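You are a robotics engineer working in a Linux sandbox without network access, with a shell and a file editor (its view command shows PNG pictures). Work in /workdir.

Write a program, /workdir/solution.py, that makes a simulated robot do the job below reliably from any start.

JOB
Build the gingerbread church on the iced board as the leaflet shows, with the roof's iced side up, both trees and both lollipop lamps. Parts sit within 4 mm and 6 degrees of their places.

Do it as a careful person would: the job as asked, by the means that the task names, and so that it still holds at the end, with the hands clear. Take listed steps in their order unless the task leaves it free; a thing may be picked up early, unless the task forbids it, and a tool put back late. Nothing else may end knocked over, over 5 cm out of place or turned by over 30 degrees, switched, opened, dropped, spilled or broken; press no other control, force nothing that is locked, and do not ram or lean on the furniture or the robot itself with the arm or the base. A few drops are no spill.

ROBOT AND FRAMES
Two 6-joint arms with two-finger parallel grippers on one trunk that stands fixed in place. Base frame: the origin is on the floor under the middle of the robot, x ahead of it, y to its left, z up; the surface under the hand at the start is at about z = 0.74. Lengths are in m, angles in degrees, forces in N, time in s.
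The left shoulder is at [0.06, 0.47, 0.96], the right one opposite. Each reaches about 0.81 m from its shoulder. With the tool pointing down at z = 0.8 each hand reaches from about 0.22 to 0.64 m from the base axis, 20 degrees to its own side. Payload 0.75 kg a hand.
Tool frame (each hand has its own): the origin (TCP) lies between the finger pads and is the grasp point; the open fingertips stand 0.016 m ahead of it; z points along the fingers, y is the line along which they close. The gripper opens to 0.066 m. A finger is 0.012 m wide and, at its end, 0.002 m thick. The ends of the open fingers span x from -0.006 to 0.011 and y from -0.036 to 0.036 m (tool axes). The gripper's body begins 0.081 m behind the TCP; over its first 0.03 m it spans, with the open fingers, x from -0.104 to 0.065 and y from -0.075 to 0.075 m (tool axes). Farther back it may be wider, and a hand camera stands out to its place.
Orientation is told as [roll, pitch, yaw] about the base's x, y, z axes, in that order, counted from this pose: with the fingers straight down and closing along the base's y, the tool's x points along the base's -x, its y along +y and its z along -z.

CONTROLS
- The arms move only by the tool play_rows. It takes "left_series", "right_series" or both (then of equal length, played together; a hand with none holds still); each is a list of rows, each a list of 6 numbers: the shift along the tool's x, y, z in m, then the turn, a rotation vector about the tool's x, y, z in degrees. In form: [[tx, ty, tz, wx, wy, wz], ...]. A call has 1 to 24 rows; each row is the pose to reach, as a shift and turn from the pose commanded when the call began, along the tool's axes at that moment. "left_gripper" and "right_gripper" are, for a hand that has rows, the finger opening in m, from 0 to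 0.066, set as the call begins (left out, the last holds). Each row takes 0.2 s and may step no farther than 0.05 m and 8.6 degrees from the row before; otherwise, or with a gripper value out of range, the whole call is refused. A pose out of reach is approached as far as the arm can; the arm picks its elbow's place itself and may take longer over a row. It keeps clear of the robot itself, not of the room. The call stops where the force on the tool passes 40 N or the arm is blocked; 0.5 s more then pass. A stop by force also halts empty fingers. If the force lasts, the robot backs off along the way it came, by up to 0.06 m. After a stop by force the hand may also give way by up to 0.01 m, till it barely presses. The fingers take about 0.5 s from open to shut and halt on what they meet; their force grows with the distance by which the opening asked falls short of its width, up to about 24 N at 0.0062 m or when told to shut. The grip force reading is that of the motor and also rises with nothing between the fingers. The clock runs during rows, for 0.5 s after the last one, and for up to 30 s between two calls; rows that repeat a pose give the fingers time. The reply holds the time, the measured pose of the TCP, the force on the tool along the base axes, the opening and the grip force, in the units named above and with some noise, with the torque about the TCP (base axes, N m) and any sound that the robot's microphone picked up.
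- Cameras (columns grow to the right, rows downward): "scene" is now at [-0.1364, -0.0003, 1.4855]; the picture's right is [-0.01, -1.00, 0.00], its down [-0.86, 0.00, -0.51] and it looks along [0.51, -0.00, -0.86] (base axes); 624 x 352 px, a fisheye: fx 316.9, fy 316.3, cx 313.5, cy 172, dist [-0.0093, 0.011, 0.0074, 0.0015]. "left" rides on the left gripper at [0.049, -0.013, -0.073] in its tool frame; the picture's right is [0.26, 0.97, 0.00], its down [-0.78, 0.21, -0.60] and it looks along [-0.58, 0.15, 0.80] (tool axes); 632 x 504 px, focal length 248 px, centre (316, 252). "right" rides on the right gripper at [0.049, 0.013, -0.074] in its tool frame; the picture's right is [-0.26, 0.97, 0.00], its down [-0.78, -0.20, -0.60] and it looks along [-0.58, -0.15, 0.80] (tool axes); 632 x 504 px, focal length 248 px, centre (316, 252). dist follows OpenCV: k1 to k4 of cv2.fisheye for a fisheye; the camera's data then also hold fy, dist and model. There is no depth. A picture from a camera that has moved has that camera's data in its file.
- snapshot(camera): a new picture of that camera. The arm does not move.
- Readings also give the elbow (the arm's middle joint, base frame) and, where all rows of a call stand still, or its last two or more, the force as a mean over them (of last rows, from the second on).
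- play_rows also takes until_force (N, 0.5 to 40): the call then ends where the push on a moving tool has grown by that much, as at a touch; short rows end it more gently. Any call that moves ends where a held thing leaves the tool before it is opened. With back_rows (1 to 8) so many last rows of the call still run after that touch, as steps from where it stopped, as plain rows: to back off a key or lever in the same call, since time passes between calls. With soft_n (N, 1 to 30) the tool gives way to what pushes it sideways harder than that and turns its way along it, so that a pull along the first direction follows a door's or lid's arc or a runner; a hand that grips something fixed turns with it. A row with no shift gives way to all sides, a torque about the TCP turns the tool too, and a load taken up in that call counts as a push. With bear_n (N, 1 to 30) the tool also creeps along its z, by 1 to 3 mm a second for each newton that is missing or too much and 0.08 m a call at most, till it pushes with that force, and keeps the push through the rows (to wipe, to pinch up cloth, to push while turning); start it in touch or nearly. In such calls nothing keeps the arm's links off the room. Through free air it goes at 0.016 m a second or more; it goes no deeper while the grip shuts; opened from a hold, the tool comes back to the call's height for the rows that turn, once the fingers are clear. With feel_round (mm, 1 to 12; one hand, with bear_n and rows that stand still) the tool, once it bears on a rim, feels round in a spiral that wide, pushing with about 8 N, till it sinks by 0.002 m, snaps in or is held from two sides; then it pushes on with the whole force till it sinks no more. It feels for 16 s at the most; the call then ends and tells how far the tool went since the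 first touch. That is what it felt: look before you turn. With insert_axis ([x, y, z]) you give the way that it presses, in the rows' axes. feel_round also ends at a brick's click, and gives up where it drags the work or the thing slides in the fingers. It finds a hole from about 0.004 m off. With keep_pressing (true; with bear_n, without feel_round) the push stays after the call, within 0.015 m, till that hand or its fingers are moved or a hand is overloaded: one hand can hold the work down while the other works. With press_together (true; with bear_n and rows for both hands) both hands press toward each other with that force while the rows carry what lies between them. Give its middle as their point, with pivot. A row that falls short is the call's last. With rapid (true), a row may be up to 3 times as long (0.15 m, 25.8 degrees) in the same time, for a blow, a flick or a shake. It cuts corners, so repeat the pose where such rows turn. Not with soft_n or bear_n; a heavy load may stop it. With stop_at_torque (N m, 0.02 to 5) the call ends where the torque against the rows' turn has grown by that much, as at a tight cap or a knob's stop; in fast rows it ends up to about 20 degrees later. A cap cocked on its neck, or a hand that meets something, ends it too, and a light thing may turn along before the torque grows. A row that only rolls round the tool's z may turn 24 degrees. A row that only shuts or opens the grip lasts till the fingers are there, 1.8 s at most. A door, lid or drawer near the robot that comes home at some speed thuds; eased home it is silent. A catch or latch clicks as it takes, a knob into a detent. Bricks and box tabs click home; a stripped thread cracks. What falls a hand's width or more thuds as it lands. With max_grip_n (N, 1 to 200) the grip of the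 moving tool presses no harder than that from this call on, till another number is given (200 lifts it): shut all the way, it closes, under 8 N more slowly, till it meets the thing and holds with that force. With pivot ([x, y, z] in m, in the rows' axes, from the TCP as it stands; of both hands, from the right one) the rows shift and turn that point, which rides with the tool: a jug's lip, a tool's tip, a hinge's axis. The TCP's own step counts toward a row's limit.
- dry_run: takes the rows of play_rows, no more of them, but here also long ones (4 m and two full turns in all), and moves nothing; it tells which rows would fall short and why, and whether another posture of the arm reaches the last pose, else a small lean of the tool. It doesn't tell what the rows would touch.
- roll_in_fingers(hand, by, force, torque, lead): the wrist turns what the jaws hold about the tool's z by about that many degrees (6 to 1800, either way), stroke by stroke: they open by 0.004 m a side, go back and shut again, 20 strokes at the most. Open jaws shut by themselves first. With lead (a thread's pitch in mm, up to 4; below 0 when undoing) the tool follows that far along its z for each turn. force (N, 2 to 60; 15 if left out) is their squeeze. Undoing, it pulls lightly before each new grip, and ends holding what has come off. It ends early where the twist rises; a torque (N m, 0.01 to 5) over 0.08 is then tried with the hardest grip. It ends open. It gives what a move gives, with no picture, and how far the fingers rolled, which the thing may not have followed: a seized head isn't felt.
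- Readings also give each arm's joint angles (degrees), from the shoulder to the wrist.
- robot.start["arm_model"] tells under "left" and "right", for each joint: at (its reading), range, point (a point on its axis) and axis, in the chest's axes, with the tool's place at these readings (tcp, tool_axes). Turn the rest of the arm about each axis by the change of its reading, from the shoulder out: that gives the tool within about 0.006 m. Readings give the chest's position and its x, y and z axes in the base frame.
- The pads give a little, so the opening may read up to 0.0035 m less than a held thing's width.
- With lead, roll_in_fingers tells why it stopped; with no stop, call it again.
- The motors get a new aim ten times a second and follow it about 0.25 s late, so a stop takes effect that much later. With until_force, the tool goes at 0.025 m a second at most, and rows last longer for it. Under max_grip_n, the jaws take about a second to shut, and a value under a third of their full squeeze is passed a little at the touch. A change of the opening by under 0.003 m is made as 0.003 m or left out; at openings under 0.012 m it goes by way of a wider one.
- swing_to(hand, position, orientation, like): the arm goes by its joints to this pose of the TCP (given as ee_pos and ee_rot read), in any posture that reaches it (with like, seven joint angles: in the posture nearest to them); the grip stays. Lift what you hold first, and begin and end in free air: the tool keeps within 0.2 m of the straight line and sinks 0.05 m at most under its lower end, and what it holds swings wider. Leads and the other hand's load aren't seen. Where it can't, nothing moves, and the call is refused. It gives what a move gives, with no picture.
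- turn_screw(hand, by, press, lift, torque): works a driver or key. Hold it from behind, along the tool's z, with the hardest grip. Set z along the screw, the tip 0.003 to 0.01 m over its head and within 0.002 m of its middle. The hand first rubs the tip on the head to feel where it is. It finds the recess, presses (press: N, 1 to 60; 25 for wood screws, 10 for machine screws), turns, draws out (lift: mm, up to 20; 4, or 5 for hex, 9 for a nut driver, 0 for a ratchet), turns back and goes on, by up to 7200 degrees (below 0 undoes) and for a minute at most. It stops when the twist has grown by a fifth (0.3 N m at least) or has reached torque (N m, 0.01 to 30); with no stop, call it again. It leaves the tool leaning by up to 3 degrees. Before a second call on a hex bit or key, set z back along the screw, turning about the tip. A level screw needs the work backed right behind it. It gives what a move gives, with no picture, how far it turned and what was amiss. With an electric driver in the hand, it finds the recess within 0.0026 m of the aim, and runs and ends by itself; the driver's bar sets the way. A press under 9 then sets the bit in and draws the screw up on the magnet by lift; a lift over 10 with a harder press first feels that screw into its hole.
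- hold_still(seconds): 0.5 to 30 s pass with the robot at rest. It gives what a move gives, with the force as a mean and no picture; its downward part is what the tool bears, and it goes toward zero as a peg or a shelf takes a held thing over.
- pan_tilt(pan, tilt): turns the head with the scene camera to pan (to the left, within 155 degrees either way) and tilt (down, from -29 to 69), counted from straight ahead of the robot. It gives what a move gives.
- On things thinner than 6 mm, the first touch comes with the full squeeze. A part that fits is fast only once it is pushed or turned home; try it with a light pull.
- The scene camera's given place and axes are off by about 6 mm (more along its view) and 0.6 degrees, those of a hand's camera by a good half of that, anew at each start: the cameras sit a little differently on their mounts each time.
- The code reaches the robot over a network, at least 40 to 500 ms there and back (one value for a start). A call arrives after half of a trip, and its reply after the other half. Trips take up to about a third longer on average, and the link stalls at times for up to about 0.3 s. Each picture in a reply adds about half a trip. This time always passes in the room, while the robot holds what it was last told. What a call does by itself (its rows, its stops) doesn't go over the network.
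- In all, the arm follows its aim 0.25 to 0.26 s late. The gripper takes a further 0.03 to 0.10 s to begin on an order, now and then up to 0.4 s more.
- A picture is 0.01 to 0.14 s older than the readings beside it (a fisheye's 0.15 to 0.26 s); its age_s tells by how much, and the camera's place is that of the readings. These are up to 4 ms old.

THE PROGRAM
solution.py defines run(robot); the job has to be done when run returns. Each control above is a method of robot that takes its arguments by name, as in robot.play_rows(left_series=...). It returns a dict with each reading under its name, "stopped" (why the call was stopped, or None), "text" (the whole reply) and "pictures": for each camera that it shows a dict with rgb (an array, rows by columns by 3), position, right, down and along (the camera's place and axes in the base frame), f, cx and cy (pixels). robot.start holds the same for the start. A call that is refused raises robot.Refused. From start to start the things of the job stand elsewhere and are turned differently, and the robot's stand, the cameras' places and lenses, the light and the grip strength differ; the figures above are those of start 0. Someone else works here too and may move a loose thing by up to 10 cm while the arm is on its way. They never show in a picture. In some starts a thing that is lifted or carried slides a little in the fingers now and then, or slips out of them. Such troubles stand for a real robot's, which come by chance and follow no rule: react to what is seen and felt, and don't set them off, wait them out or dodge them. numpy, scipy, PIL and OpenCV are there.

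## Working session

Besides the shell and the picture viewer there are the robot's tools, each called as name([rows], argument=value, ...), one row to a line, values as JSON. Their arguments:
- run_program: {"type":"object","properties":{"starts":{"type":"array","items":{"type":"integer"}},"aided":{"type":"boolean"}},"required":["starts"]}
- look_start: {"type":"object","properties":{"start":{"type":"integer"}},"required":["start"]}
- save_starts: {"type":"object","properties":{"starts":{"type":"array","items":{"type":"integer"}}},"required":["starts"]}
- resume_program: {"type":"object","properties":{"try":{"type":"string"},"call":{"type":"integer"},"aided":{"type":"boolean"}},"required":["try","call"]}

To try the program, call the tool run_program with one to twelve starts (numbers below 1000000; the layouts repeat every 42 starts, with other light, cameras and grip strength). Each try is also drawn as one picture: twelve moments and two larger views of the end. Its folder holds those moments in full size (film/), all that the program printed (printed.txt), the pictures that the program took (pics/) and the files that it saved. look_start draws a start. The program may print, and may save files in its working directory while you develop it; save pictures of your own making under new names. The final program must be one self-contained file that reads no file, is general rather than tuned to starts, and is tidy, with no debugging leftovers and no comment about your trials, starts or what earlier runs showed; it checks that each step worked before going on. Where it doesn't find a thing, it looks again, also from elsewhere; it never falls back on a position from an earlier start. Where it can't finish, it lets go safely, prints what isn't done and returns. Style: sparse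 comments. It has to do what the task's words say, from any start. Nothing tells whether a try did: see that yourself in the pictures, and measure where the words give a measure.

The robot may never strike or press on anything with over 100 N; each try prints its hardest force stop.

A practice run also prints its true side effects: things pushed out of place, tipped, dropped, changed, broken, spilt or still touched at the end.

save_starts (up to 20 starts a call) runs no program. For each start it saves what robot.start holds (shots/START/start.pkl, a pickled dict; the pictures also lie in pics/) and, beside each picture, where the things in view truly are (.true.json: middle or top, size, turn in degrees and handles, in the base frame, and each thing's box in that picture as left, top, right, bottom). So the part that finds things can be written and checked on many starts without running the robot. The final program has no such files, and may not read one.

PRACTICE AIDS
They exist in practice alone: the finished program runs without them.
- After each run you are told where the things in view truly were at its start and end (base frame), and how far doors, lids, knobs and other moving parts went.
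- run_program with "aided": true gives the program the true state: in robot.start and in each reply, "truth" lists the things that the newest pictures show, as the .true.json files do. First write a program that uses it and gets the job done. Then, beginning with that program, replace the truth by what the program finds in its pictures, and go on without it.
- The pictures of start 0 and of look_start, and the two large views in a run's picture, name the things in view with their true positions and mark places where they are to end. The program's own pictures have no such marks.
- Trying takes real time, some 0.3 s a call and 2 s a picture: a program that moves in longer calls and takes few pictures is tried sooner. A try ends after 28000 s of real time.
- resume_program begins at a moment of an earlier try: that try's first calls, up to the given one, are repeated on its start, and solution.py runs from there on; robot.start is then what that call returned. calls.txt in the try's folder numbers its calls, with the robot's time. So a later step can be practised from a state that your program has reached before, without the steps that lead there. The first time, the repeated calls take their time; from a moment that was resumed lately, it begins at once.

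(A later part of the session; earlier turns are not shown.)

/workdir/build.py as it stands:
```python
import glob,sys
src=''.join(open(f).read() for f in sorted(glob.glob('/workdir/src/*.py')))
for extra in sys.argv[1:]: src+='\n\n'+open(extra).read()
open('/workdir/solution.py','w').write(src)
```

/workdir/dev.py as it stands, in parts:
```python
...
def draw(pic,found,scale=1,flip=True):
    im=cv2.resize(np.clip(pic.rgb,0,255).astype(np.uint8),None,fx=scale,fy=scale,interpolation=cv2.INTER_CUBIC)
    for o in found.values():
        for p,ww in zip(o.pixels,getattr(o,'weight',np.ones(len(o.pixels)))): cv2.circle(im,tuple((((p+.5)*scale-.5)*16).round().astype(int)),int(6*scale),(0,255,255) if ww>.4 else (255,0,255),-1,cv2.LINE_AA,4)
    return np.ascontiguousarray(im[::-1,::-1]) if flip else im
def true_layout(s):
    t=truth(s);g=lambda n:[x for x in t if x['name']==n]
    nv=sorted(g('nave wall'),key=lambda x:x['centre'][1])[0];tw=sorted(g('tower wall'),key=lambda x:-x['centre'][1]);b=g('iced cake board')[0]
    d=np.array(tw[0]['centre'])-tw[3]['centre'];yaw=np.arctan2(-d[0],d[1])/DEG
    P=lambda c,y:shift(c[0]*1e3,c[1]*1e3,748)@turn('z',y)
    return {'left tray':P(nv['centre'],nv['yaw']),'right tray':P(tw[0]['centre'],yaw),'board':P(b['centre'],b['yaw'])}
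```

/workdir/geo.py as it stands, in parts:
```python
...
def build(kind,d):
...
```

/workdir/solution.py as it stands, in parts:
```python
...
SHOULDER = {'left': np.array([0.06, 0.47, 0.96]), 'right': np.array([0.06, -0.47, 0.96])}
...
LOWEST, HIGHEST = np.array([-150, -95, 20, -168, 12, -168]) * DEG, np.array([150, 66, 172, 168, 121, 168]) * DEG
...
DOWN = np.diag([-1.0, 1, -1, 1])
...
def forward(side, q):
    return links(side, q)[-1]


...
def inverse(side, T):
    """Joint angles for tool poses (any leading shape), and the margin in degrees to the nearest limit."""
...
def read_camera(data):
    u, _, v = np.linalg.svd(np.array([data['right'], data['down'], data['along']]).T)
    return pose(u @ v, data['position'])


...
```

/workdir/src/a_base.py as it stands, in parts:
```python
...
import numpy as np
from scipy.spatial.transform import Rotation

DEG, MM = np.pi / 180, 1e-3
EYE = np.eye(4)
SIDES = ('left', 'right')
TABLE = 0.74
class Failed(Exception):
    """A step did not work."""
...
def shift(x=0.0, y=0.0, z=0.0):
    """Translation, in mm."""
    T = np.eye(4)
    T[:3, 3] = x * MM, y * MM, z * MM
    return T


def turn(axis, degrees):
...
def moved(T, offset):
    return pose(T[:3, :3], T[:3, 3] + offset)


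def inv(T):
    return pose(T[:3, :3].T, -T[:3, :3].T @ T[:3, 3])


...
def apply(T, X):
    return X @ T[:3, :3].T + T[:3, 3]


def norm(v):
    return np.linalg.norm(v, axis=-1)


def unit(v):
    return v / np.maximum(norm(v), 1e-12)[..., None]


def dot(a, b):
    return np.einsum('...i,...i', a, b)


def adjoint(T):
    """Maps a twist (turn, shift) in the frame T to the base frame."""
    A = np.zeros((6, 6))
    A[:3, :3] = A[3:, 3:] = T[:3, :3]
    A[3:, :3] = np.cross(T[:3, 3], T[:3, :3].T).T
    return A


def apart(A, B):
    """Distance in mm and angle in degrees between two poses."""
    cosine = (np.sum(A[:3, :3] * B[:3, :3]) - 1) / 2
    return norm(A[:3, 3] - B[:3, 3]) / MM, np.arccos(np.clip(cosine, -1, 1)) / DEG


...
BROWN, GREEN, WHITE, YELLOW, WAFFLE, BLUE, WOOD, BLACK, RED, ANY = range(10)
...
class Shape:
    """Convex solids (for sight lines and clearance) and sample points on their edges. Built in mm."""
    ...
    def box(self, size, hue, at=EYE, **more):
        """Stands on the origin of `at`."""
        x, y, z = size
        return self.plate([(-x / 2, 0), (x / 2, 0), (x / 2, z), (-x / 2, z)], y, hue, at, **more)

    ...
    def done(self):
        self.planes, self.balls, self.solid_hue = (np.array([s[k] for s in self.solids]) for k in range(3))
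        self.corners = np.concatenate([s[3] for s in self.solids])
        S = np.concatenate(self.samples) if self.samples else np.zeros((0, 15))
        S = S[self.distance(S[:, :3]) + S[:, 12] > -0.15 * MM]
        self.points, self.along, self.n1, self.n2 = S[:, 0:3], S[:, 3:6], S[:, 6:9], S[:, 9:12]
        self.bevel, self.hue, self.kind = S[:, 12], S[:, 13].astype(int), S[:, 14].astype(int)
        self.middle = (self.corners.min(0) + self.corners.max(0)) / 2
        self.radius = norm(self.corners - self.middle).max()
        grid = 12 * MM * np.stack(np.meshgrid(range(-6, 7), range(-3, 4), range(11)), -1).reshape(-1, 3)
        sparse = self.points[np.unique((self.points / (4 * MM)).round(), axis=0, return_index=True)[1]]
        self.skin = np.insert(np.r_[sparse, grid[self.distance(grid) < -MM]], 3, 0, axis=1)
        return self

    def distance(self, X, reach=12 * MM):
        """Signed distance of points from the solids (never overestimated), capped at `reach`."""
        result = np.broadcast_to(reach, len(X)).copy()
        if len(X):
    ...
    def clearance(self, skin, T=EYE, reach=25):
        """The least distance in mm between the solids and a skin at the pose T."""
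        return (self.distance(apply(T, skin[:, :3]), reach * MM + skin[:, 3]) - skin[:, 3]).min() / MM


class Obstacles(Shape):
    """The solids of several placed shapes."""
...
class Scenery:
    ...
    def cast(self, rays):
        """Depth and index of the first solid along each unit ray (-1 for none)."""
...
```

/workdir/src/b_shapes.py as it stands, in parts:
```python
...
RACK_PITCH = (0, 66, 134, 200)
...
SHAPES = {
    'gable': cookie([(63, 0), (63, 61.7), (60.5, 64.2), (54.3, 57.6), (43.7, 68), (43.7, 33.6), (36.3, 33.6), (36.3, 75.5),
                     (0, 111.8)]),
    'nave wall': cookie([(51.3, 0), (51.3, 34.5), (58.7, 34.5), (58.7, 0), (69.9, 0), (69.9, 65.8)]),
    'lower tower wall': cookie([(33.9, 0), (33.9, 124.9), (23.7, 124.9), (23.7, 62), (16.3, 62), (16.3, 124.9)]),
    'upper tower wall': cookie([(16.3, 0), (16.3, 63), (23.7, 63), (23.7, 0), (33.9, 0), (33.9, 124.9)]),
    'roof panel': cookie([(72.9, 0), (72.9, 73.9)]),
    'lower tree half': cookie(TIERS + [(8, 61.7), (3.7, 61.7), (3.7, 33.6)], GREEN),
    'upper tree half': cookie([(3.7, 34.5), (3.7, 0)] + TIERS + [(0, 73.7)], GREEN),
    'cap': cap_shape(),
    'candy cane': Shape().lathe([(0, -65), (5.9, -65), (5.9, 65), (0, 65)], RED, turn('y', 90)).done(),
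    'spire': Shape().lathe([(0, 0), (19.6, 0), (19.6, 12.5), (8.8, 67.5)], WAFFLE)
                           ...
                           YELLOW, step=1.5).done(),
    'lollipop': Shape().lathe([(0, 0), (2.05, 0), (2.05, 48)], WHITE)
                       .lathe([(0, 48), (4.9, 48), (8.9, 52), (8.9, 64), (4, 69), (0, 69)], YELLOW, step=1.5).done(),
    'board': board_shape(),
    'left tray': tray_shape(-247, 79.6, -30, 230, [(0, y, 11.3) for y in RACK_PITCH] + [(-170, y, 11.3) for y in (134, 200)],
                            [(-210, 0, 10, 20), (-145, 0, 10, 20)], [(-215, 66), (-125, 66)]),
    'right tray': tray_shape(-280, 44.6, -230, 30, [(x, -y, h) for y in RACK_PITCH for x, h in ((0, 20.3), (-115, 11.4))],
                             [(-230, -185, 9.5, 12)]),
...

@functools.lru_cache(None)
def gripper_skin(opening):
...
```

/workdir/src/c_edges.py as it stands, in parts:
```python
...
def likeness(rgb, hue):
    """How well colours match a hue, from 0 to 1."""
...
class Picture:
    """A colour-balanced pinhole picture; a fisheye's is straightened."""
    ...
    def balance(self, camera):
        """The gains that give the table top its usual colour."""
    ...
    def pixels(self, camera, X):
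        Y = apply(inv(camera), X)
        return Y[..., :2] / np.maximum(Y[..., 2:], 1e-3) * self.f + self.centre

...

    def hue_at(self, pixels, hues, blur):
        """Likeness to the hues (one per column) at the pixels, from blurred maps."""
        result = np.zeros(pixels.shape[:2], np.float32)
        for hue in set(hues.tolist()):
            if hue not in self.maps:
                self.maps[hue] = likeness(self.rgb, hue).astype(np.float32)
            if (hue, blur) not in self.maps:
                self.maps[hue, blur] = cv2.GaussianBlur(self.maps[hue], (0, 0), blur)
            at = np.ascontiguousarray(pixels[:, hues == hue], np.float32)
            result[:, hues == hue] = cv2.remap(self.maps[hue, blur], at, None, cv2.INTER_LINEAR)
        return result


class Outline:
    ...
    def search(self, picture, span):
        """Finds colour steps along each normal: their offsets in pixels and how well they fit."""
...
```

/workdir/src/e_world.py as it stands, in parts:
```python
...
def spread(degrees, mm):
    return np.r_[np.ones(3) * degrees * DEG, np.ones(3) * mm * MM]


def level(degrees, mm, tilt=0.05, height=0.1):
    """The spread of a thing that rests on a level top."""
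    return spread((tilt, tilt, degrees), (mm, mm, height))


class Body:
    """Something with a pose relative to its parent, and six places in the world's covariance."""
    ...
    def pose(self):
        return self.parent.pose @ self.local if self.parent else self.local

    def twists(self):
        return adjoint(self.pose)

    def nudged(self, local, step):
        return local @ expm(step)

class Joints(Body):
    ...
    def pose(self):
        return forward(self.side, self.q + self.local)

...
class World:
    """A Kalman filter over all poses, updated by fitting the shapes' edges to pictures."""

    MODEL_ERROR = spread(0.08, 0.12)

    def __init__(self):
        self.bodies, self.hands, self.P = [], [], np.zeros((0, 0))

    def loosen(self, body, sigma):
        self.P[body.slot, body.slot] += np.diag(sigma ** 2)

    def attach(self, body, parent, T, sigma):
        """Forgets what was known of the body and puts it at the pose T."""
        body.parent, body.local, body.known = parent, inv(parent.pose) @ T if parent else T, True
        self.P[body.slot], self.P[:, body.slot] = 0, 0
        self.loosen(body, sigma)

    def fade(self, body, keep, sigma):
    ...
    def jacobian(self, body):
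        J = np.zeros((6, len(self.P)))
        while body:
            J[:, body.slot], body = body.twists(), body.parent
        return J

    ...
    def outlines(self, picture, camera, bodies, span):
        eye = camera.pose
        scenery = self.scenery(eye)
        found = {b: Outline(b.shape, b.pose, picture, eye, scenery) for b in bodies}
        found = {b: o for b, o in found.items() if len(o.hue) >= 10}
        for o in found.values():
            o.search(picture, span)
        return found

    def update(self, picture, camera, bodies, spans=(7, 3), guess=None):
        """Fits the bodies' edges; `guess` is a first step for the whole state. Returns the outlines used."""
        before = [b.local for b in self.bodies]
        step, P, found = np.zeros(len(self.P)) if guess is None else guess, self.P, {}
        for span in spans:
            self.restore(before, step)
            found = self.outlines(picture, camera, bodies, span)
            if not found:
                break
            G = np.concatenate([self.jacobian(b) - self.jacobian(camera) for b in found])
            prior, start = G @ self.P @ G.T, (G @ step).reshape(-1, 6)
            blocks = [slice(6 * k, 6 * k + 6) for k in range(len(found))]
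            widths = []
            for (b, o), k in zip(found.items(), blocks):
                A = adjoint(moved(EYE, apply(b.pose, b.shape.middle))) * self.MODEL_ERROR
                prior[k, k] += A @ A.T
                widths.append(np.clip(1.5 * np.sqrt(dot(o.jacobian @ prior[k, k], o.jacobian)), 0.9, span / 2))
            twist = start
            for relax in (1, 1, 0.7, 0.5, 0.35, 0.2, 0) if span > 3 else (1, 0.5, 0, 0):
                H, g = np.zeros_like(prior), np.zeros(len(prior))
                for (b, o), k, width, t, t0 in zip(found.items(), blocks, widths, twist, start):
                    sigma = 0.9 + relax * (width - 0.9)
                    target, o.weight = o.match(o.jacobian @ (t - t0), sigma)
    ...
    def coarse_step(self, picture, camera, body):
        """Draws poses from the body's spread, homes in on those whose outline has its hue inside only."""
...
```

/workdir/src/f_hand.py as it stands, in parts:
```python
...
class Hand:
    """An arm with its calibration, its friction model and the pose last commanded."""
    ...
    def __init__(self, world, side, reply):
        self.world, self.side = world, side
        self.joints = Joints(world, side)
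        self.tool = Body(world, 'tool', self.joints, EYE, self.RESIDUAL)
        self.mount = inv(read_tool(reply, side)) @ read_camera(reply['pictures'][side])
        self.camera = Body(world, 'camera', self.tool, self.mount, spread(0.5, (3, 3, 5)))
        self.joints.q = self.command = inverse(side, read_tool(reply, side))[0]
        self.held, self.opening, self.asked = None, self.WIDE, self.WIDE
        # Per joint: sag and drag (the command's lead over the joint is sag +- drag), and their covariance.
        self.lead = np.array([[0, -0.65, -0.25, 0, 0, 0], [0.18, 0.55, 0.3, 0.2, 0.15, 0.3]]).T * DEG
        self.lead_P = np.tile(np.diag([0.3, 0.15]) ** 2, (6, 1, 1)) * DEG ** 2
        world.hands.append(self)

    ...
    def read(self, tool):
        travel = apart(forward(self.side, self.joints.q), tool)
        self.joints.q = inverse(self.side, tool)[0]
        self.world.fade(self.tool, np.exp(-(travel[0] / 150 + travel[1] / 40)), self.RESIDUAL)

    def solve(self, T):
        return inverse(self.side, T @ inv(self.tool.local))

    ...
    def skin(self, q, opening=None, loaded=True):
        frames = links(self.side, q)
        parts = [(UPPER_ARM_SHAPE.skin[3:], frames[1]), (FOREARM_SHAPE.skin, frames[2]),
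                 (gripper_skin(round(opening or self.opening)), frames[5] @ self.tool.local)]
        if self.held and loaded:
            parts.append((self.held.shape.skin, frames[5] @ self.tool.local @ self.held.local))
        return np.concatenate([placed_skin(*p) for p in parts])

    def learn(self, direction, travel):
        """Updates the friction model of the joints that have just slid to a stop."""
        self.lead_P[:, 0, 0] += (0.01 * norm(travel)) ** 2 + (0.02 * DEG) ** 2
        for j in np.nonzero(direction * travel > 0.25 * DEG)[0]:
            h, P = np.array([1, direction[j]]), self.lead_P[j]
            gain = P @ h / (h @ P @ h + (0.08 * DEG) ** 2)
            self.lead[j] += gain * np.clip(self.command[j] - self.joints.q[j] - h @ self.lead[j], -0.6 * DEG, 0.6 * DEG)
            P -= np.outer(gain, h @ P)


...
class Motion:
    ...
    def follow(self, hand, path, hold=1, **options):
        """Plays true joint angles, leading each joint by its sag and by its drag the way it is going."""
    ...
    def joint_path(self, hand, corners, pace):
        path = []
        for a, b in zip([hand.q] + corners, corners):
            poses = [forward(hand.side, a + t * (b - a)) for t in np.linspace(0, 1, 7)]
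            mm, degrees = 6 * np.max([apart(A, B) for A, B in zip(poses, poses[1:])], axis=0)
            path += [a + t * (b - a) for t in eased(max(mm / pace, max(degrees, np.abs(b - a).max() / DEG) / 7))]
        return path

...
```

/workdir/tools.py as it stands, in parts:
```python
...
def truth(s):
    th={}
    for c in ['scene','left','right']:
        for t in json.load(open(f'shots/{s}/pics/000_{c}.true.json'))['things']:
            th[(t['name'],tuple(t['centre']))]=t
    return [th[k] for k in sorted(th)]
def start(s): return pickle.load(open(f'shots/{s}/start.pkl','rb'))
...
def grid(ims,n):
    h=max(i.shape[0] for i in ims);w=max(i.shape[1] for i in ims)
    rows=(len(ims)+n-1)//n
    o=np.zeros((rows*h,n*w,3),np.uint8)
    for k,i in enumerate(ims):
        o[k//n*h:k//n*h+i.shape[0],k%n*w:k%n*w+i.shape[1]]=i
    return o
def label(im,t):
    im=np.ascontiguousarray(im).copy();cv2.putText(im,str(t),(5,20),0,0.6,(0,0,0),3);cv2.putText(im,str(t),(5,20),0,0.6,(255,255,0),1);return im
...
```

View /workdir/tmp/a.png

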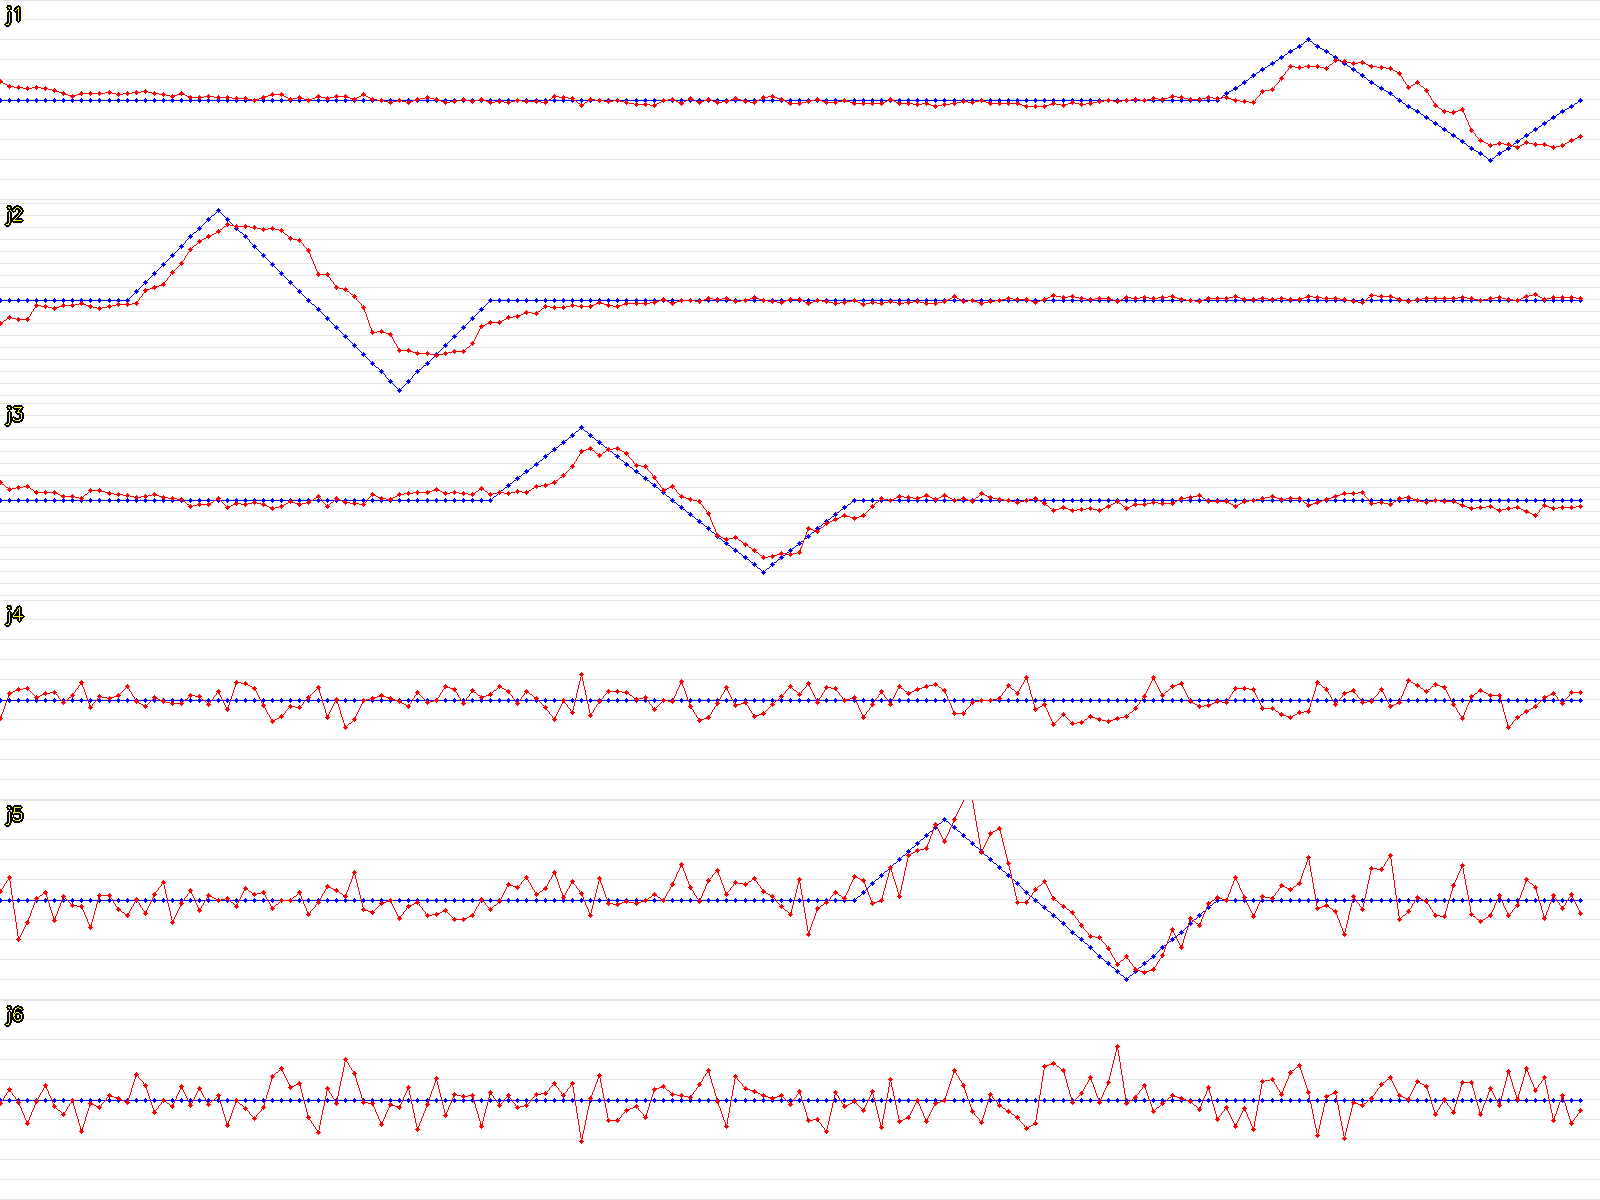

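```bash
cd /workdir
python3 - <<'E'
p='/workdir/src/a_base.py';s=open(p).read()
s=s.replace('''        self.skin = np.insert(np.r_[sparse, grid[self.distance(grid) < -MM]], 3, 0, axis=1)
''','''        self.skin = np.insert(np.r_[sparse, grid[self.distance(grid) < -MM]], 3, 0, axis=1)
        rng, sizes = np.random.default_rng(0), self.balls[:, 3]
        k = rng.choice(len(sizes), 80, p=sizes / sizes.sum())
        self.core = np.array([rng.dirichlet(np.full(len(self.solids[j][3]), 0.2)) @ self.solids[j][3] for j in k])
        self.core_hue = self.solid_hue[k]
''')
open(p,'w').write(s)

p='/workdir/src/c_edges.py';s=open(p).read()
s=s.replace('''    def hue_at(self, pixels, hues, blur):
        """Likeness to the hues (one per column) at the pixels, from blurred maps."""
        result = np.zeros(pixels.shape[:2], np.float32)
        for hue in set(hues.tolist()):
            if hue not in self.maps:
                self.maps[hue] = likeness(self.rgb, hue).astype(np.float32)
            if (hue, blur) not in self.maps:
                self.maps[hue, blur] = cv2.GaussianBlur(self.maps[hue], (0, 0), blur)
            at = np.ascontiguousarray(pixels[:, hues == hue], np.float32)
            result[:, hues == hue] = cv2.remap(self.maps[hue, blur], at, None, cv2.INTER_LINEAR)
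        return result
''','''    def hue_map(self, hue, blur=0):
        if (hue, blur) not in self.maps:
            self.maps[hue, blur] = (cv2.GaussianBlur(self.hue_map(hue), (0, 0), blur) if blur else
                                    likeness(self.rgb, hue).astype(np.float32))
        return self.maps[hue, blur]

    def hue_at(self, pixels, hues, blur):
        """Likeness to the hues (one per column) at the pixels."""
        result = np.zeros(pixels.shape[:2], np.float32)
        for hue in set(hues.tolist()):
            at = np.ascontiguousarray(pixels[:, hues == hue], np.float32)
            result[:, hues == hue] = cv2.remap(self.hue_map(hue, blur), at, None, cv2.INTER_LINEAR)
        return result

    def sweep(self, camera, points, hues, T, spans, steps, blur):
        """Slides and turns coloured points over a level grid (x, y, yaw) around the pose T; returns the best fit."""
        x, y, yaws = (np.arange(-(span // step), span // step + 1) * step for span, step in zip(spans, steps))
        slides = np.stack(np.meshgrid(x, y, [0]), -1).reshape(-1, 3) * MM
        best = -1, T
        for yaw in yaws:
            turned = pose((turn('z', yaw) @ T)[:3, :3], T[:3, 3])
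            scores = self.hue_at(self.pixels(camera, apply(turned, points) + slides[:, None]), hues, blur).mean(1)
            if scores.max() > best[0]:
                best = scores.max(), moved(turned, slides[scores.argmax()])
        return best
''')
open(p,'w').write(s)

p='/workdir/src/e_world.py';s=open(p).read()
s=s.replace('''    def loosen(self, body, sigma):
        self.P[body.slot, body.slot] += np.diag(sigma ** 2)

    def attach(self, body, parent, T, sigma):''','''    def loosen(self, body, sigma, frame=None):
        """Adds a spread, given in the body's own axes or in those of the pose `frame`."""
        A = np.diag(sigma) if frame is None else adjoint(inv(body.pose) @ frame) * sigma
        self.P[body.slot, body.slot] += A @ A.T

    def save(self):
        return self.P.copy(), [(b.parent, b.local, b.known) for b in self.bodies]

    def load(self, saved):
        self.P = saved[0].copy()
        for b, state in zip(self.bodies, saved[1]):
            b.parent, b.local, b.known = state

    def attach(self, body, parent, T, sigma, frame=None):''')
s=s.replace('''        self.P[body.slot], self.P[:, body.slot] = 0, 0
        self.loosen(body, sigma)
''','''        self.P[body.slot], self.P[:, body.slot] = 0, 0
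        self.loosen(body, sigma, frame)
''')
s=s.replace('''        return self.parent.pose @ self.local if self.parent else self.local

''','''        return self.parent.pose @ self.local if self.parent else self.local

    @property
    def middle(self):
        return apply(self.pose, self.shape.middle)

''')
s=s.replace("A = adjoint(moved(EYE, apply(b.pose, b.shape.middle))) * self.MODEL_ERROR","A = adjoint(moved(EYE, b.middle)) * self.MODEL_ERROR")
s=s.replace('''    def update(self, picture''','''    def doubt(self, body, camera, outline):
        """How far, in pixels, the outline may lie from where it is expected."""
        J = outline.jacobian @ (self.jacobian(body) - self.jacobian(camera))
        return np.percentile(np.sqrt(np.abs(dot(J @ self.P, J))), 90)

    def absorb(self, picture, camera, bodies):
        """Updates by the sure bodies together, then by the others one by one, leaving out those that don't fit."""
        for b in self.bodies:
            b.fit, b.seen = 0.0, 0
        waiting = [b for b in bodies if b.known]
        while waiting:
            found = self.outlines(picture, camera, waiting, 0)
            doubts = {b: self.doubt(b, camera, o) for b, o in found.items()}
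            group, guess, saved = [b for b in found if doubts[b] < 3.5], None, self.save()
            if found and not group:
                group = [max(found, key=lambda b: np.sum(found[b].behind != found[b].hue) / doubts[b])]
                guess = self.coarse_step(picture, camera, group[0])
            waiting = [b for b in found if b not in group]
            while group:
                self.update(picture, camera, group, guess=guess)
                if all(b.fit > self.FAIR for b in group):
                    break
                self.load(saved)
                group = [b for b in group if b.fit > self.FAIR]

    def update(self, picture''')
s=s.replace('''        for o in found.values():
            o.search(picture, span)''','''        for o in found.values() if span else ():
            o.search(picture, span)''')
s=s.replace("    MODEL_ERROR = spread(0.08, 0.12)\n","    MODEL_ERROR, FAIR = spread(0.08, 0.12), 0.35\n")
s=s.replace("self.bodies, self.hands, self.P = [], [], np.zeros((0, 0))","self.bodies, self.hands, self.P = [], [], np.zeros((0, 0))")
open(p,'w').write(s)

p='/workdir/src/f_hand.py';s=open(p).read()
s=s.replace("[[0, -0.65, -0.25, 0, 0, 0], [0.18, 0.55, 0.3, 0.2, 0.15, 0.3]]","[[0, -0.9, -0.3, 0, -0.15, 0], [0.2, 0.55, 0.35, 0.05, 0.05, 0.2]]")
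s=s.replace("np.diag([0.3, 0.15]) ** 2","np.diag([0.35, 0.08]) ** 2")
s=s.replace("(0.01 * norm(travel)) ** 2 + (0.02 * DEG) ** 2","(0.003 * norm(travel)) ** 2 + (0.015 * DEG) ** 2")
s=s.replace("h @ P @ h + (0.08 * DEG) ** 2","h @ P @ h + (0.15 * DEG) ** 2")
s=s.replace("self.held, self.opening, self.asked = None, self.WIDE, self.WIDE","self.held, self.opening, self.asked, self.gains = None, self.WIDE, self.WIDE, None")
open(p,'w').write(s)
E
cat > src/g_routes.py <<'E'


# ---------------------------------------------------------------- getting about

PLATFORM = Shape().box((500, 1400, 130), BLACK, shift(-45, 0, 705), step=900).done()
TABLE_TOP = Shape().box((1000, 1800, 60), WOOD, shift(600, 0, 680), step=900).done()
LEAFLET = Shape().box((60, 520, 340), WHITE, shift(110, -220, -8) @ turn('y', 15) @ shift(30), step=900).done()
UNSEEN = Shape().box((400, 1400, 90), WOOD, shift(400, 0, 740), step=900).done()


class Routes(Motion):
    """Moves through free air around everything that is known."""

    def __init__(self, robot):
        super().__init__(robot)
        self.rng = np.random.default_rng(0)
        self.leaflet_anchor, self.surveyed = None, False

    def home(self, hand):
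        return inverse(hand.side, shift(370, 450 if hand.side == 'left' else -450, 1070) @ DOWN)[0]

    def obstacles(self, without=(), arms=(), extra=()):
        placed = self.world.placed(without) + [(PLATFORM, EYE), (TABLE_TOP, EYE), *extra]
        placed += [s for hand in arms for s in hand.placed()]
        if self.leaflet_anchor is not None:
            placed.append((LEAFLET, self.leaflet_anchor))
        return Obstacles(placed + ([] if self.surveyed else [(UNSEEN, EYE)]))

    def route(self, hand, goal, margin):
        """Corners of a joint-space path; it may come as close as its two ends are only near them."""
        obstacles = self.obstacles([hand.held], [self.other(hand)])
        ends = [hand.q, goal]
        end_poses = [forward(hand.side, q) for q in ends]
        end_room = [obstacles.clearance(hand.skin(q), reach=margin) for q in ends]
        if end_room[1] < 0:
            return None

        def free(q):
            T = forward(hand.side, q)
            need = min(margin, *(room - 1.5 + 0.12 * max(sum(apart(T, E)) - 15, 0) for E, room in zip(end_poses, end_room)))
            return obstacles.clearance(hand.skin(q), reach=margin) >= need - 0.01

        @functools.cache
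        def passable(i, j):
            a, b = nodes[i], nodes[j]
            count = int(np.abs(b - a) @ [0.55, 0.55, 0.4, 0.25, 0.25, 0.12] / (16 * MM)) + 2
            return all(free(a + t * (b - a)) for t in self.rng.permutation(np.arange(1, count + 1) / count))

        vias = [moved(T @ shift(z=-back), [0, 0, up * MM] + inward * MM * unit(SHOULDER[hand.side] - T[:3, 3]))
                for T in end_poses for back, up, inward in ((0, 45, 0), (45, 0, 0), (30, 110, 30), (0, 200, 70), (110, 30, 30))]
        qs, margins = inverse(hand.side, np.array(vias))
        nodes = ends + list(qs[margins > 0]) + [self.home(hand)]
        for _ in range(3):
            Q = np.array(nodes) * [1, 1, 1, 0.5, 0.6, 0.35]
            lengths = norm(Q[:, None] - Q) + 0.12
            while True:
                before = shortest_path(lengths, indices=0, return_predecessors=True)[1]
                chain = [1]
                while before[chain[0]] >= 0:
                    chain.insert(0, int(before[chain[0]]))
                bad = next((edge for edge in zip(chain, chain[1:]) if not passable(*edge)), None)
                if not bad:
                    break
                lengths[bad] = lengths[bad[::-1]] = 0
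            if len(chain) > 1:
                return [nodes[k] for k in chain[1:]]
            mixes = [nodes[a] + (nodes[b] - nodes[a]) * self.rng.random(6) - [0, 0.3, 0, 0, 0, 0] * self.rng.random(6)
                     for a, b in self.rng.integers(len(nodes), size=(24, 2))]
            nodes += [q for q in np.clip(mixes, LOWEST, HIGHEST) if free(q)][:8]
        return None

    def go(self, hand, goal, clear_the_way=True, opening=None):
        """Moves to true joint angles, sending the other arm home if it is in the way."""
        other = self.other(hand)
        corners = self.route(hand, goal, 22)
        if corners is None and clear_the_way and not other.held:
            self.park(other)
            corners = self.route(hand, goal, 22)
        corners = corners or self.route(hand, goal, 10)
        if corners is None:
            raise Failed('no free way for the %s arm' % hand.side)
        if not self.follow(hand, self.joint_path(hand, corners, 30 if hand.held else 42), opening=opening):
            raise Failed('the %s arm was stopped on its way' % hand.side)

    def park(self, hand):
        if np.abs(hand.q - self.home(hand)).max() > 4 * DEG:
            self.go(hand, self.home(hand), clear_the_way=False)
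E
sed -i 's/^from scipy.spatial.transform import Rotation/from scipy.sparse.csgraph import shortest_path\nfrom scipy.spatial.transform import Rotation/; s/functools.lru_cache(None)/functools.cache/' src/a_base.py src/b_shapes.py
cat > src/h_sight.py <<'E'


# ---------------------------------------------------------------- finding things

RACKS = {
    'left tray': [(kind, shift(x, y)) for kind, x, ys in (('nave wall', 0, (0, 66)), ('gable', 0, (134, 200)),
                                                          ('roof panel', -170, (134, 200))) for y in ys]
                 + [('candy cane', shift(-170, 66, 13))],
    'right tray': [(tier + kind, shift(x, -y)) for kind, x in ((' tower wall', 0), (' tree half', -115))
                   for tier, y in zip(('lower', 'lower', 'upper', 'upper'), RACK_PITCH)]
                  + [('cross', shift(-230, -185, 12) @ turn('z', 90))],
}
LOOSE = ('cap', 'spire', 'lollipop', 'lollipop')
RESTS = {'cap': [EYE, turn('x', 180)], 'spire': [EYE, turn('y', 99)], 'lollipop': [turn('y', 83), EYE], 'candy cane': [EYE]}
PLATE_RESTS = [turn('x', 90), turn('x', -90), EYE]
TELLTALE = {'spire': WAFFLE, 'lollipop': YELLOW, 'cross': YELLOW, 'candy cane': RED, 'lower tree half': GREEN,
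            'upper tree half': GREEN}


def template(items):
    return (np.concatenate([apply(T, SHAPES[kind].core[:24]) for kind, T in items]),
            np.concatenate([SHAPES[kind].core_hue[:24] for kind, _ in items]))


def board_template():
    icing = np.stack(np.meshgrid(np.linspace(-124, 124, 13), np.linspace(-92, 92, 10), [0]), -1).reshape(-1, 3) * MM
    beads = SHAPES['board'].balls[1::2, :3]
    icing = icing[norm(icing[:, None] - beads).min(1) > 13 * MM]
    return np.r_[icing, beads], np.r_[np.full(len(icing), BLUE), np.full(len(beads), WHITE)]


class Sight(Routes):
    """Takes pictures, picks viewpoints and searches for things."""

    def __init__(self, robot):
        super().__init__(robot)
        world = self.world
        self.head = Body(world, 'camera', None, EYE, spread(0, 0))
        self.board, *self.trays = (Body(world, kind, None, EYE, spread(0, 0)) for kind in ('board', *RACKS))
        self.parts = [Body(world, kind, tray, T, spread((0.5, 0.2, 5 if kind == 'cross' else 0.4), (0.7, 0.3, 0.3)))
                      for tray in self.trays for kind, T in RACKS[tray.kind]]
        self.parts += [Body(world, kind, None, EYE, spread(0, 0)) for kind in LOOSE]
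        self.things = [self.board, *self.trays, *self.parts]
        for b in self.things:
            b.known = False
        self.gains = {}

    def picture(self, name, camera):
        data = self.robot.snapshot(camera=name)['pictures'][name]
        if name != 'scene':
            hand = self.hands[SIDES.index(name)]
            hand.read(read_camera(data) @ inv(hand.mount))
        elif name not in self.gains:
            self.world.attach(camera, None, read_camera(data), spread(0.6, (5, 5, 9)))
        if name not in self.gains:
            self.gains[name] = Picture(data, np.ones(3)).balance(camera.pose)
        return Picture(data, self.gains[name])

    def look(self, hand, within=380):
        picture, eye = self.picture(hand.side, hand.camera), hand.camera.pose[:3, 3]
        self.world.absorb(picture, hand.camera, [b for b in self.things if norm(b.middle - eye) < within * MM])
        return picture

    def find_big(self, picture, body):
        """Searches the head camera's picture for the board or a tray with what stands in its racks."""
        if body is self.board:
            points, T, spans = board_template(), shift(450, 50, 748), (250, 400, 180)
        else:
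            racked = [(b.kind, b.local) for b in self.parts if b.parent is body]
            points, T, spans = template(racked), shift(500, 300 if body is self.trays[0] else -100, 748), (220, 330, 36)
        for steps, blur in (((12, 12, 9), 3), ((4, 4, 3), 1.5), ((1.5, 1.5, 1), 1)):
            score, T = picture.sweep(self.head.pose, *points, T, spans, steps, blur)
            spans = 1.5 * np.array(steps)
        if body is self.board:
            score, T = max((picture.sweep(self.head.pose, *points, T @ turn('z', a), (8, 8, 3), (2, 2, 1), 1) for a in (0, 180)),
                           key=lambda found: found[0])
        if score < 0.25:
            return False
        self.world.attach(body, None, T, level(2.5, 14))
        for b in self.parts:
            b.known |= b.parent is body
        return True

    def hunt(self, body, picture, camera):
        """Tries resting poses at each unexplained patch of the body's colour. Returns whether one fitted."""
        world, shape, eye = self.world, body.shape, camera.pose
        hue, body.known = TELLTALE.get(body.kind, BROWN), False
        count, labels, stats, _ = cv2.connectedComponentsWithStats((picture.hue_map(hue, 1) > 0.6).astype(np.uint8))
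        scenery, guesses = world.scenery(eye), []
        for k in 1 + np.argsort(-stats[1:, 4])[:30]:
            if stats[k, 4] < 12:
                break
            rays = picture.rays(eye, self.rng.permutation(np.argwhere(labels == k)[:, ::-1])[:300])
            depth = scenery.cast(rays)[0]
            rays = rays[(eye[2, 3] + depth * rays[:, 2] < TABLE + 21 * MM) | (depth > 8)]
            if len(rays) < max(10, min(stats[k, 4], 300) / 4) or rays[:, 2].mean() > -0.2:
                continue
            for rest in RESTS.get(body.kind, PLATE_RESTS):
                anchor = apply(rest, shape.core[shape.core_hue == hue].mean(0))
                height = TABLE + 5 * MM + anchor[2] - apply(rest, shape.corners)[:, 2].min()
                spot = eye[:3, 3] + rays.mean(0) * (height - eye[2, 3]) / rays[:, 2].mean()
                if 0.15 < spot[0] < 0.75 and abs(spot[1]) < 0.85:
                    points, step = apply(rest, shape.core) - anchor, 1 + shape.radius / MM / 20
                    score, T = picture.sweep(eye, points, shape.core_hue, moved(EYE, spot), (4 * step, 4 * step, 180), (step, step, 4), 1)
                    guesses.append((score, T @ moved(rest, -anchor)))
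        saved, best = world.save(), (0.55, None)
        for score, T in sorted(guesses, key=lambda guess: -guess[0])[:4]:
            world.attach(body, None, T, spread(5, (4, 4, 4)), moved(EYE, apply(T, shape.middle)))
            world.update(picture, camera, [body], guess=world.coarse_step(picture, camera, body))
            if body.seen >= 25 and score > 0.45 and body.fit > best[0]:
                best = body.fit, world.save()
            world.load(saved)
        if best[1]:
            world.load(best[1])
        return body.known

    def viewpoints(self, hand, focus, distances, count, extra=(), elevations=(15, 30, 45, 60, 75)):
        """Free postures whose camera has the focus in front of the open fingers."""
        eye = hand.camera.local[:3, 3]
        poses = np.array([moved(turn('z', azimuth + self.rng.uniform(0, 15)) @ turn('y', elevation - 90) @ DOWN @ turn('z', roll) @
                                shift(z=-distance) @ turn('y', 16) @ moved(EYE, -eye), focus)
                          for azimuth, elevation, roll, distance in
                          itertools.product(range(0, 360, 15), elevations, (0, -50, 50, 180), distances)])
        qs, margins = hand.solve(poses)
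        obstacles, found = self.obstacles(arms=[self.other(hand)], extra=extra), []
        for q in self.rng.permutation(qs[margins > 5])[:6 * count]:
            if len(found) < count and obstacles.clearance(hand.skin(q, Hand.WIDE), reach=30) > 28:
                found.append(q)
        return found

    def best_view(self, hand, picture, bodies, error, candidates):
        """The posture whose picture of the bodies would leave the least variance in `error` (rows over the state)."""
        world, present, ranked = self.world, hand.joints.q, []
        G = np.concatenate([world.jacobian(b) for b in bodies])
        prior, cross = G @ world.P @ G.T, error @ world.P @ G.T
        for k, b in enumerate(bodies):
            A = adjoint(moved(EYE, b.middle)) * world.MODEL_ERROR
            prior[6 * k:6 * k + 6, 6 * k:6 * k + 6] += A @ A.T
        for q in candidates:
            hand.joints.q = q - hand.joints.local
            found = world.outlines(picture, hand.camera, bodies, 0)
            wobble = np.tile(adjoint(hand.camera.pose) * spread(0.15, 0.6), (len(bodies), 1))
            H = np.zeros_like(prior)
            for b, o in found.items():
                k = slice(6 * bodies.index(b), 6 * bodies.index(b) + 6)
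                H[k, k] = (o.jacobian.T * np.where(o.behind == o.hue, 0.02, 0.15)) @ o.jacobian
            gain = np.linalg.solve(np.eye(len(H)) + H @ (prior + wobble @ wobble.T), H)
            left = np.trace(error @ world.P @ error.T - cross @ gain @ cross.T)
            ranked.append(np.sqrt(max(left, 0)) * (1 + 0.05 * norm(hand.joints.q - present)))
        hand.joints.q = present
        return [candidates[k] for k in np.argsort(ranked)]
E
cat > t1.py <<'E'
from dev import *
class R:
    def snapshot(s,camera): return s.start
ims=[];show=[int(a) for a in sys.argv[1:]]
for s in show or range(50):
    r=R();r.start=start(s);M=Sight(r);W=M.world;L=true_layout(s)
    if r.start['head pan, tilt'][1]<36: 
        for b in [M.board]+M.trays: W.attach(b,None,L[b.kind],level(2,8))
        for b in M.parts: b.known=b.parent is not None
        out='given'
    else:
        t0=time.time();p=M.picture('scene',M.head);out=''
        for b in [M.board]+M.trays: out+=' %d'%M.find_big(p,b)+' %.0f/%.0f'%apart(b.pose,L[b.kind])
        out+=' %.1fs'%(time.time()-t0)
    t0=time.time()
    for h in M.hands:
        p=M.look(h,600);out+=' | %.2f %d/%d'%(M.board.fit,sum(b.fit>.35 for b in M.things),sum(b.seen>0 for b in M.things))
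        for b in M.parts:
            if not b.known and M.hunt(b,p,h.camera): out+=' %s %.2f'%(b.kind[:3],b.fit)
        if show: ims.append(label(draw(p,W.outlines(p,h.camera,[b for b in M.things if b.known],0)),s))
    lt=[t for t in truth(s) if t['name']=='lollipop'][0]
    print(s,out,'|',*['%.0f/%.1f'%apart(b.pose,L[b.kind]) for b in [M.board]+M.trays],'lol',['%.0f'%(norm(b.middle-lt['centre'])/MM) for b in M.parts[-2:] if b.known],'%.1fs'%(time.time()-t0))
if show: save('tmp/a.png',grid(ims,4))
E
python3 t1.py 2>&1 | cut -c1-210
```

```text
0  1 6/1 1 6/1 1 8/1 2.2s | 0.69 8/8 lol 0.64 lol 0.63 | 0.65 8/8 cap 0.78 spi 0.41 | 7/0.9 7/0.5 5/0.3 lol ['9', '8'] 3.0s
1  1 10/0 1 8/2 1 12/1 2.3s | 0.61 9/9 lol 0.67 lol 0.64 | 0.62 11/11 cap 0.55 spi 0.68 | 4/1.6 8/1.2 1/0.9 lol ['245', '245'] 2.9s
2 given | 0.58 7/7 cap 0.24 lol 0.41 lol 0.35 | 0.68 11/12 spi 0.75 | 4/0.1 3/0.2 2/0.5 lol ['7', '8'] 2.7s
3 given | 0.73 13/13 lol 0.52 lol 0.54 | 0.68 10/10 cap 0.31 spi 0.58 | 6/0.6 4/0.5 7/0.5 lol ['74', '73'] 3.5s
4 given | 0.66 10/10 cap 0.24 lol 0.36 lol 0.39 | 0.58 11/11 spi 0.70 | 5/1.0 9/0.9 4/0.7 lol ['14', '15'] 2.6s
5  1 9/0 1 11/1 1 10/0 2.1s | 0.68 10/10 lol 0.42 lol 0.51 | 0.76 10/10 cap 0.75 spi 0.37 | 7/0.1 9/0.1 9/0.1 lol ['46', '14'] 3.2s
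6  1 15/1 1 15/0 1 21/1 2.0s | 0.70 7/7 lol 0.41 lol 0.54 | 0.48 9/9 cap 0.29 spi 0.67 | 11/0.9 9/0.5 12/0.6 lol ['174', '8'] 2.9s
7  1 6/0 1 6/1 1 9/0 2.0s | 0.69 12/12 lol 0.50 lol 0.51 | 0.61 13/13 cap 0.59 spi 0.58 | 6/0.2 5/0.2 6/0.3 lol ['68', '9'] 3.4s
8 given | 0.72 8/8 lol 0.61 lol 0.62 | 0.62 10/10 cap 0.57 spi 0.62 | 2/0.4 2/0.5 2/0.5 lol ['44', '44'] 3.0s
9  1 9/0 1 7/1 1 12/0 2.0s | 0.61 11/11 lol 0.36 | 0.66 11/11 cap 0.62 spi 0.66 | 8/0.6 11/0.5 8/0.5 lol ['11'] 3.0s
10  1 6/0 1 5/1 1 8/1 2.1s | 0.68 12/12 lol 0.52 lol 0.43 | 0.77 11/11 cap 0.21 spi 0.52 | 3/0.4 2/0.1 1/0.1 lol ['45', '9'] 3.3s
11  1 16/0 1 17/1 1 14/1 2.0s | 0.68 10/10 lol 0.52 | 0.63 10/11 cap 0.56 spi 0.71 | 6/0.3 8/0.5 5/0.7 lol ['13'] 2.9s
12  1 7/0 1 5/1 1 6/1 2.1s | 0.71 8/8 | 0.70 11/11 spi 0.33 | 8/0.6 4/0.7 7/0.4 lol [] 2.5s
13  1 12/0 1 14/1 1 7/1 2.0s | 0.59 6/7 cap 0.16 lol 0.47 | 0.64 9/10 spi 0.13 lol 0.32 | 25/0.4 24/0.2 30/0.2 lol ['25', '26'] 3.2s
14  1 6/1 1 5/2 1 8/1 2.2s | 0.67 9/9 lol 0.42 | 0.73 10/10 cap 0.19 spi 0.00 | 5/1.0 7/1.1 4/1.0 lol ['6'] 2.8s
15 given | 0.64 10/10 cap 0.37 lol 0.46 lol 0.41 | 0.73 12/12 spi 0.41 | 2/0.0 2/0.2 2/0.3 lol ['9', '12'] 3.4s
16  1 5/0 1 4/1 1 4/1 2.2s | 0.67 12/12 lol 0.70 | 0.67 10/10 | 2/0.4 3/0.1 4/0.2 lol ['271'] 2.6s
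17  1 9/0 1 11/2 1 8/0 2.3s | 0.70 10/10 lol 0.50 lol 0.42 | 0.75 10/10 spi 0.27 | 4/1.2 6/1.0 3/0.9 lol ['9', '7'] 3.4s
18  1 17/0 1 19/1 1 14/1 2.2s | 0.67 9/9 lol 0.00 | 0.67 11/11 cap 0.27 | 2/1.1 3/1.1 8/1.4 lol ['196'] 3.2s
19  1 4/0 1 5/2 1 7/1 2.3s | 0.62 12/12 lol 0.54 lol 0.53 | 0.71 10/10 cap 0.27 spi 0.58 | 3/0.3 4/0.5 5/0.6 lol ['8', '9'] 4.3s
20  1 7/0 1 13/2 1 7/0 2.3s | 0.70 9/9 lol 0.66 | 0.66 8/8 cap 0.13 spi 0.47 | 4/0.9 8/0.9 3/0.5 lol ['11'] 3.5s
21 given | 0.71 9/9 | 0.63 12/12 cap 0.58 spi 0.14 lol 0.25 lol 0.26 | 2/0.5 3/0.6 1/1.1 lol ['36', '3'] 4.2s
22  1 10/0 1 7/0 1 10/1 2.3s | 0.61 11/11 lol 0.53 lol 0.55 | 0.64 11/11 cap 0.64 spi 0.18 | 7/1.1 13/1.7 5/1.5 lol ['17', '23'] 3.6s
23  1 15/0 1 20/2 1 13/0 2.1s | 0.68 10/10 lol 0.57 lol 0.47 | 0.68 11/11 cap 0.27 spi 0.74 | 6/0.4 5/0.3 5/0.2 lol ['46', '46'] 3.3s
24  1 13/0 1 14/2 1 11/0 2.1s | 0.69 10/10 cap 0.51 lol 0.67 lol 0.68 | 0.65 13/13 spi 0.65 | 3/0.2 1/0.1 2/0.1 lol ['110', '110'] 2.9s
25  1 6/0 1 5/1 1 13/2 2.1s | 0.70 11/11 lol 0.53 lol 0.33 | 0.69 10/10 cap 0.65 spi 0.42 | 4/1.1 6/1.4 5/1.2 lol ['8', '8'] 3.3s
26  1 8/0 1 7/1 1 12/1 2.2s | 0.71 7/7 lol 0.50 | 0.68 10/10 | 1/0.2 4/0.5 3/0.8 lol ['8'] 2.9s
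27  1 8/1 1 6/2 1 13/0 2.1s | 0.61 9/9 cap 0.19 spi 0.64 lol 0.47 lol 0.42 | 0.58 10/10 | 12/1.3 10/1.0 15/0.7 lol ['13', '13'] 2.4s
28 given | 0.69 9/9 lol 0.49 lol 0.49 | 0.66 11/11 cap 0.07 spi 0.60 | 4/0.5 2/0.6 5/0.9 lol ['57', '2'] 3.0s
29  1 24/0 1 18/1 1 22/0 2.1s | 0.60 10/10 cap 0.37 lol 0.82 lol 0.78 | 0.54 12/12 spi 0.68 | 7/0.1 5/0.0 5/0.4 lol ['5', '6'] 2.2s
30  1 2/0 1 5/1 1 4/1 2.1s | 0.74 10/10 lol 0.39 lol 0.68 | 0.73 11/11 cap 0.80 spi 0.51 | 3/1.2 4/1.2 8/1.1 lol ['56', '56'] 3.2s
31  1 4/1 1 6/1 1 5/1 2.0s | 0.67 9/9 lol 0.68 lol 0.61 | 0.73 11/11 cap 0.27 spi 0.00 | 1/0.1 2/0.4 4/0.4 lol ['46', '7'] 3.3s
32  1 14/1 1 14/2 1 13/0 2.1s | 0.61 13/13 lol 0.40 lol 0.45 | 0.66 10/10 cap 0.21 spi 0.18 | 2/0.4 2/0.3 2/0.2 lol ['7', '7'] 3.5s
33  1 13/0 1 11/2 1 8/0 2.1s | 0.68 13/13 lol 0.43 | 0.68 10/10 cap 0.53 spi 0.34 | 2/0.1 2/0.1 3/0.1 lol ['8'] 2.8s
34  1 9/0 1 9/1 1 11/1 2.0s | 0.66 11/11 cap 0.33 lol 0.39 lol 0.42 | 0.49 13/13 | 4/0.3 5/0.1 5/0.4 lol ['147', '147'] 2.7s
35  1 5/0 1 9/1 1 2/0 2.1s | 0.73 12/12 lol 0.71 lol 0.66 | 0.71 10/10 cap 0.22 spi 0.34 | 2/0.2 3/0.3 3/0.1 lol ['96', '96'] 3.2s
36  1 7/1 1 8/2 1 9/0 2.1s | 0.66 9/11 lol 0.79 lol 0.52 | 0.76 11/11 cap 0.19 spi 0.41 | 2/0.9 2/1.3 8/1.3 lol ['5', '106'] 3.1s
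37  1 6/0 1 6/1 1 8/0 2.1s | 0.72 9/9 lol 0.69 | 0.62 11/11 cap 0.31 spi 0.69 | 5/0.2 7/0.5 7/0.6 lol ['22'] 2.5s
38 given | 0.71 9/9 cap 0.50 lol 0.55 lol 0.59 | 0.56 11/11 spi 0.57 | 0/1.1 5/1.1 3/1.4 lol ['46', '45'] 2.8s
39 given | 0.71 11/11 lol 0.72 lol 0.72 | 0.71 10/10 cap 0.23 spi 0.39 | 4/0.6 6/0.3 5/0.2 lol ['9', '35'] 3.4s
40  1 8/1 1 7/2 1 2/0 2.1s | 0.71 9/9 lol 0.55 lol 0.62 | 0.64 11/11 cap 0.75 spi 0.51 | 3/1.0 7/1.1 5/0.9 lol ['57', '62'] 3.0s
41  1 5/0 1 5/1 1 3/0 2.1s | 0.67 9/9 cap 0.31 lol 0.44 lol 0.44 | 0.62 12/12 spi 0.71 | 4/0.3 4/0.3 5/0.6 lol ['54', '53'] 2.7s
42  1 8/1 1 9/2 1 6/0 2.1s | 0.68 8/8 | 0.54 8/8 cap 0.15 spi 0.39 | 6/0.6 7/0.3 4/0.4 lol [] 2.9s
43 given | 0.72 9/9 lol 0.66 lol 0.65 | 0.69 11/11 cap 0.23 spi 0.57 | 5/1.2 7/0.7 1/0.7 lol ['247', '9'] 3.4s
44  1 28/0 1 26/1 1 24/1 2.0s | 0.64 8/8 lol 0.39 lol 0.38 | 0.61 9/12 cap 0.30 spi 0.81 | 2/0.3 2/0.4 5/0.2 lol ['11', '4'] 3.4s
45  1 10/0 1 12/1 1 5/1 2.1s | 0.71 12/12 lol 0.56 lol 0.48 | 0.62 10/10 | 6/0.7 4/0.6 8/0.5 lol ['73', '10'] 2.6s
46  1 5/0 1 5/1 1 7/1 2.1s | 0.67 9/9 lol 0.53 | 0.62 10/10 cap 0.34 spi 0.37 | 7/2.0 14/1.6 4/1.8 lol ['20'] 2.8s
47 given | 0.67 9/9 | 0.71 11/11 cap 0.25 spi 0.25 | 3/0.2 4/0.1 4/0.0 lol [] 2.3s
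48  1 13/1 1 10/1 1 18/1 2.0s | 0.61 9/9 cap 0.26 lol 0.56 lol 0.45 | 0.65 12/12 spi 0.77 | 11/0.7 8/0.3 10/0.3 lol ['180', '9'] 2.6s
49  1 9/0 1 13/1 1 9/1 2.0s | 0.66 12/12 lol 0.55 lol 0.56 | 0.71 13/13 cap 0.63 spi 0.20 | 6/0.2 6/0.2 5/0.2 lol ['9', '67'] 3.4s
```

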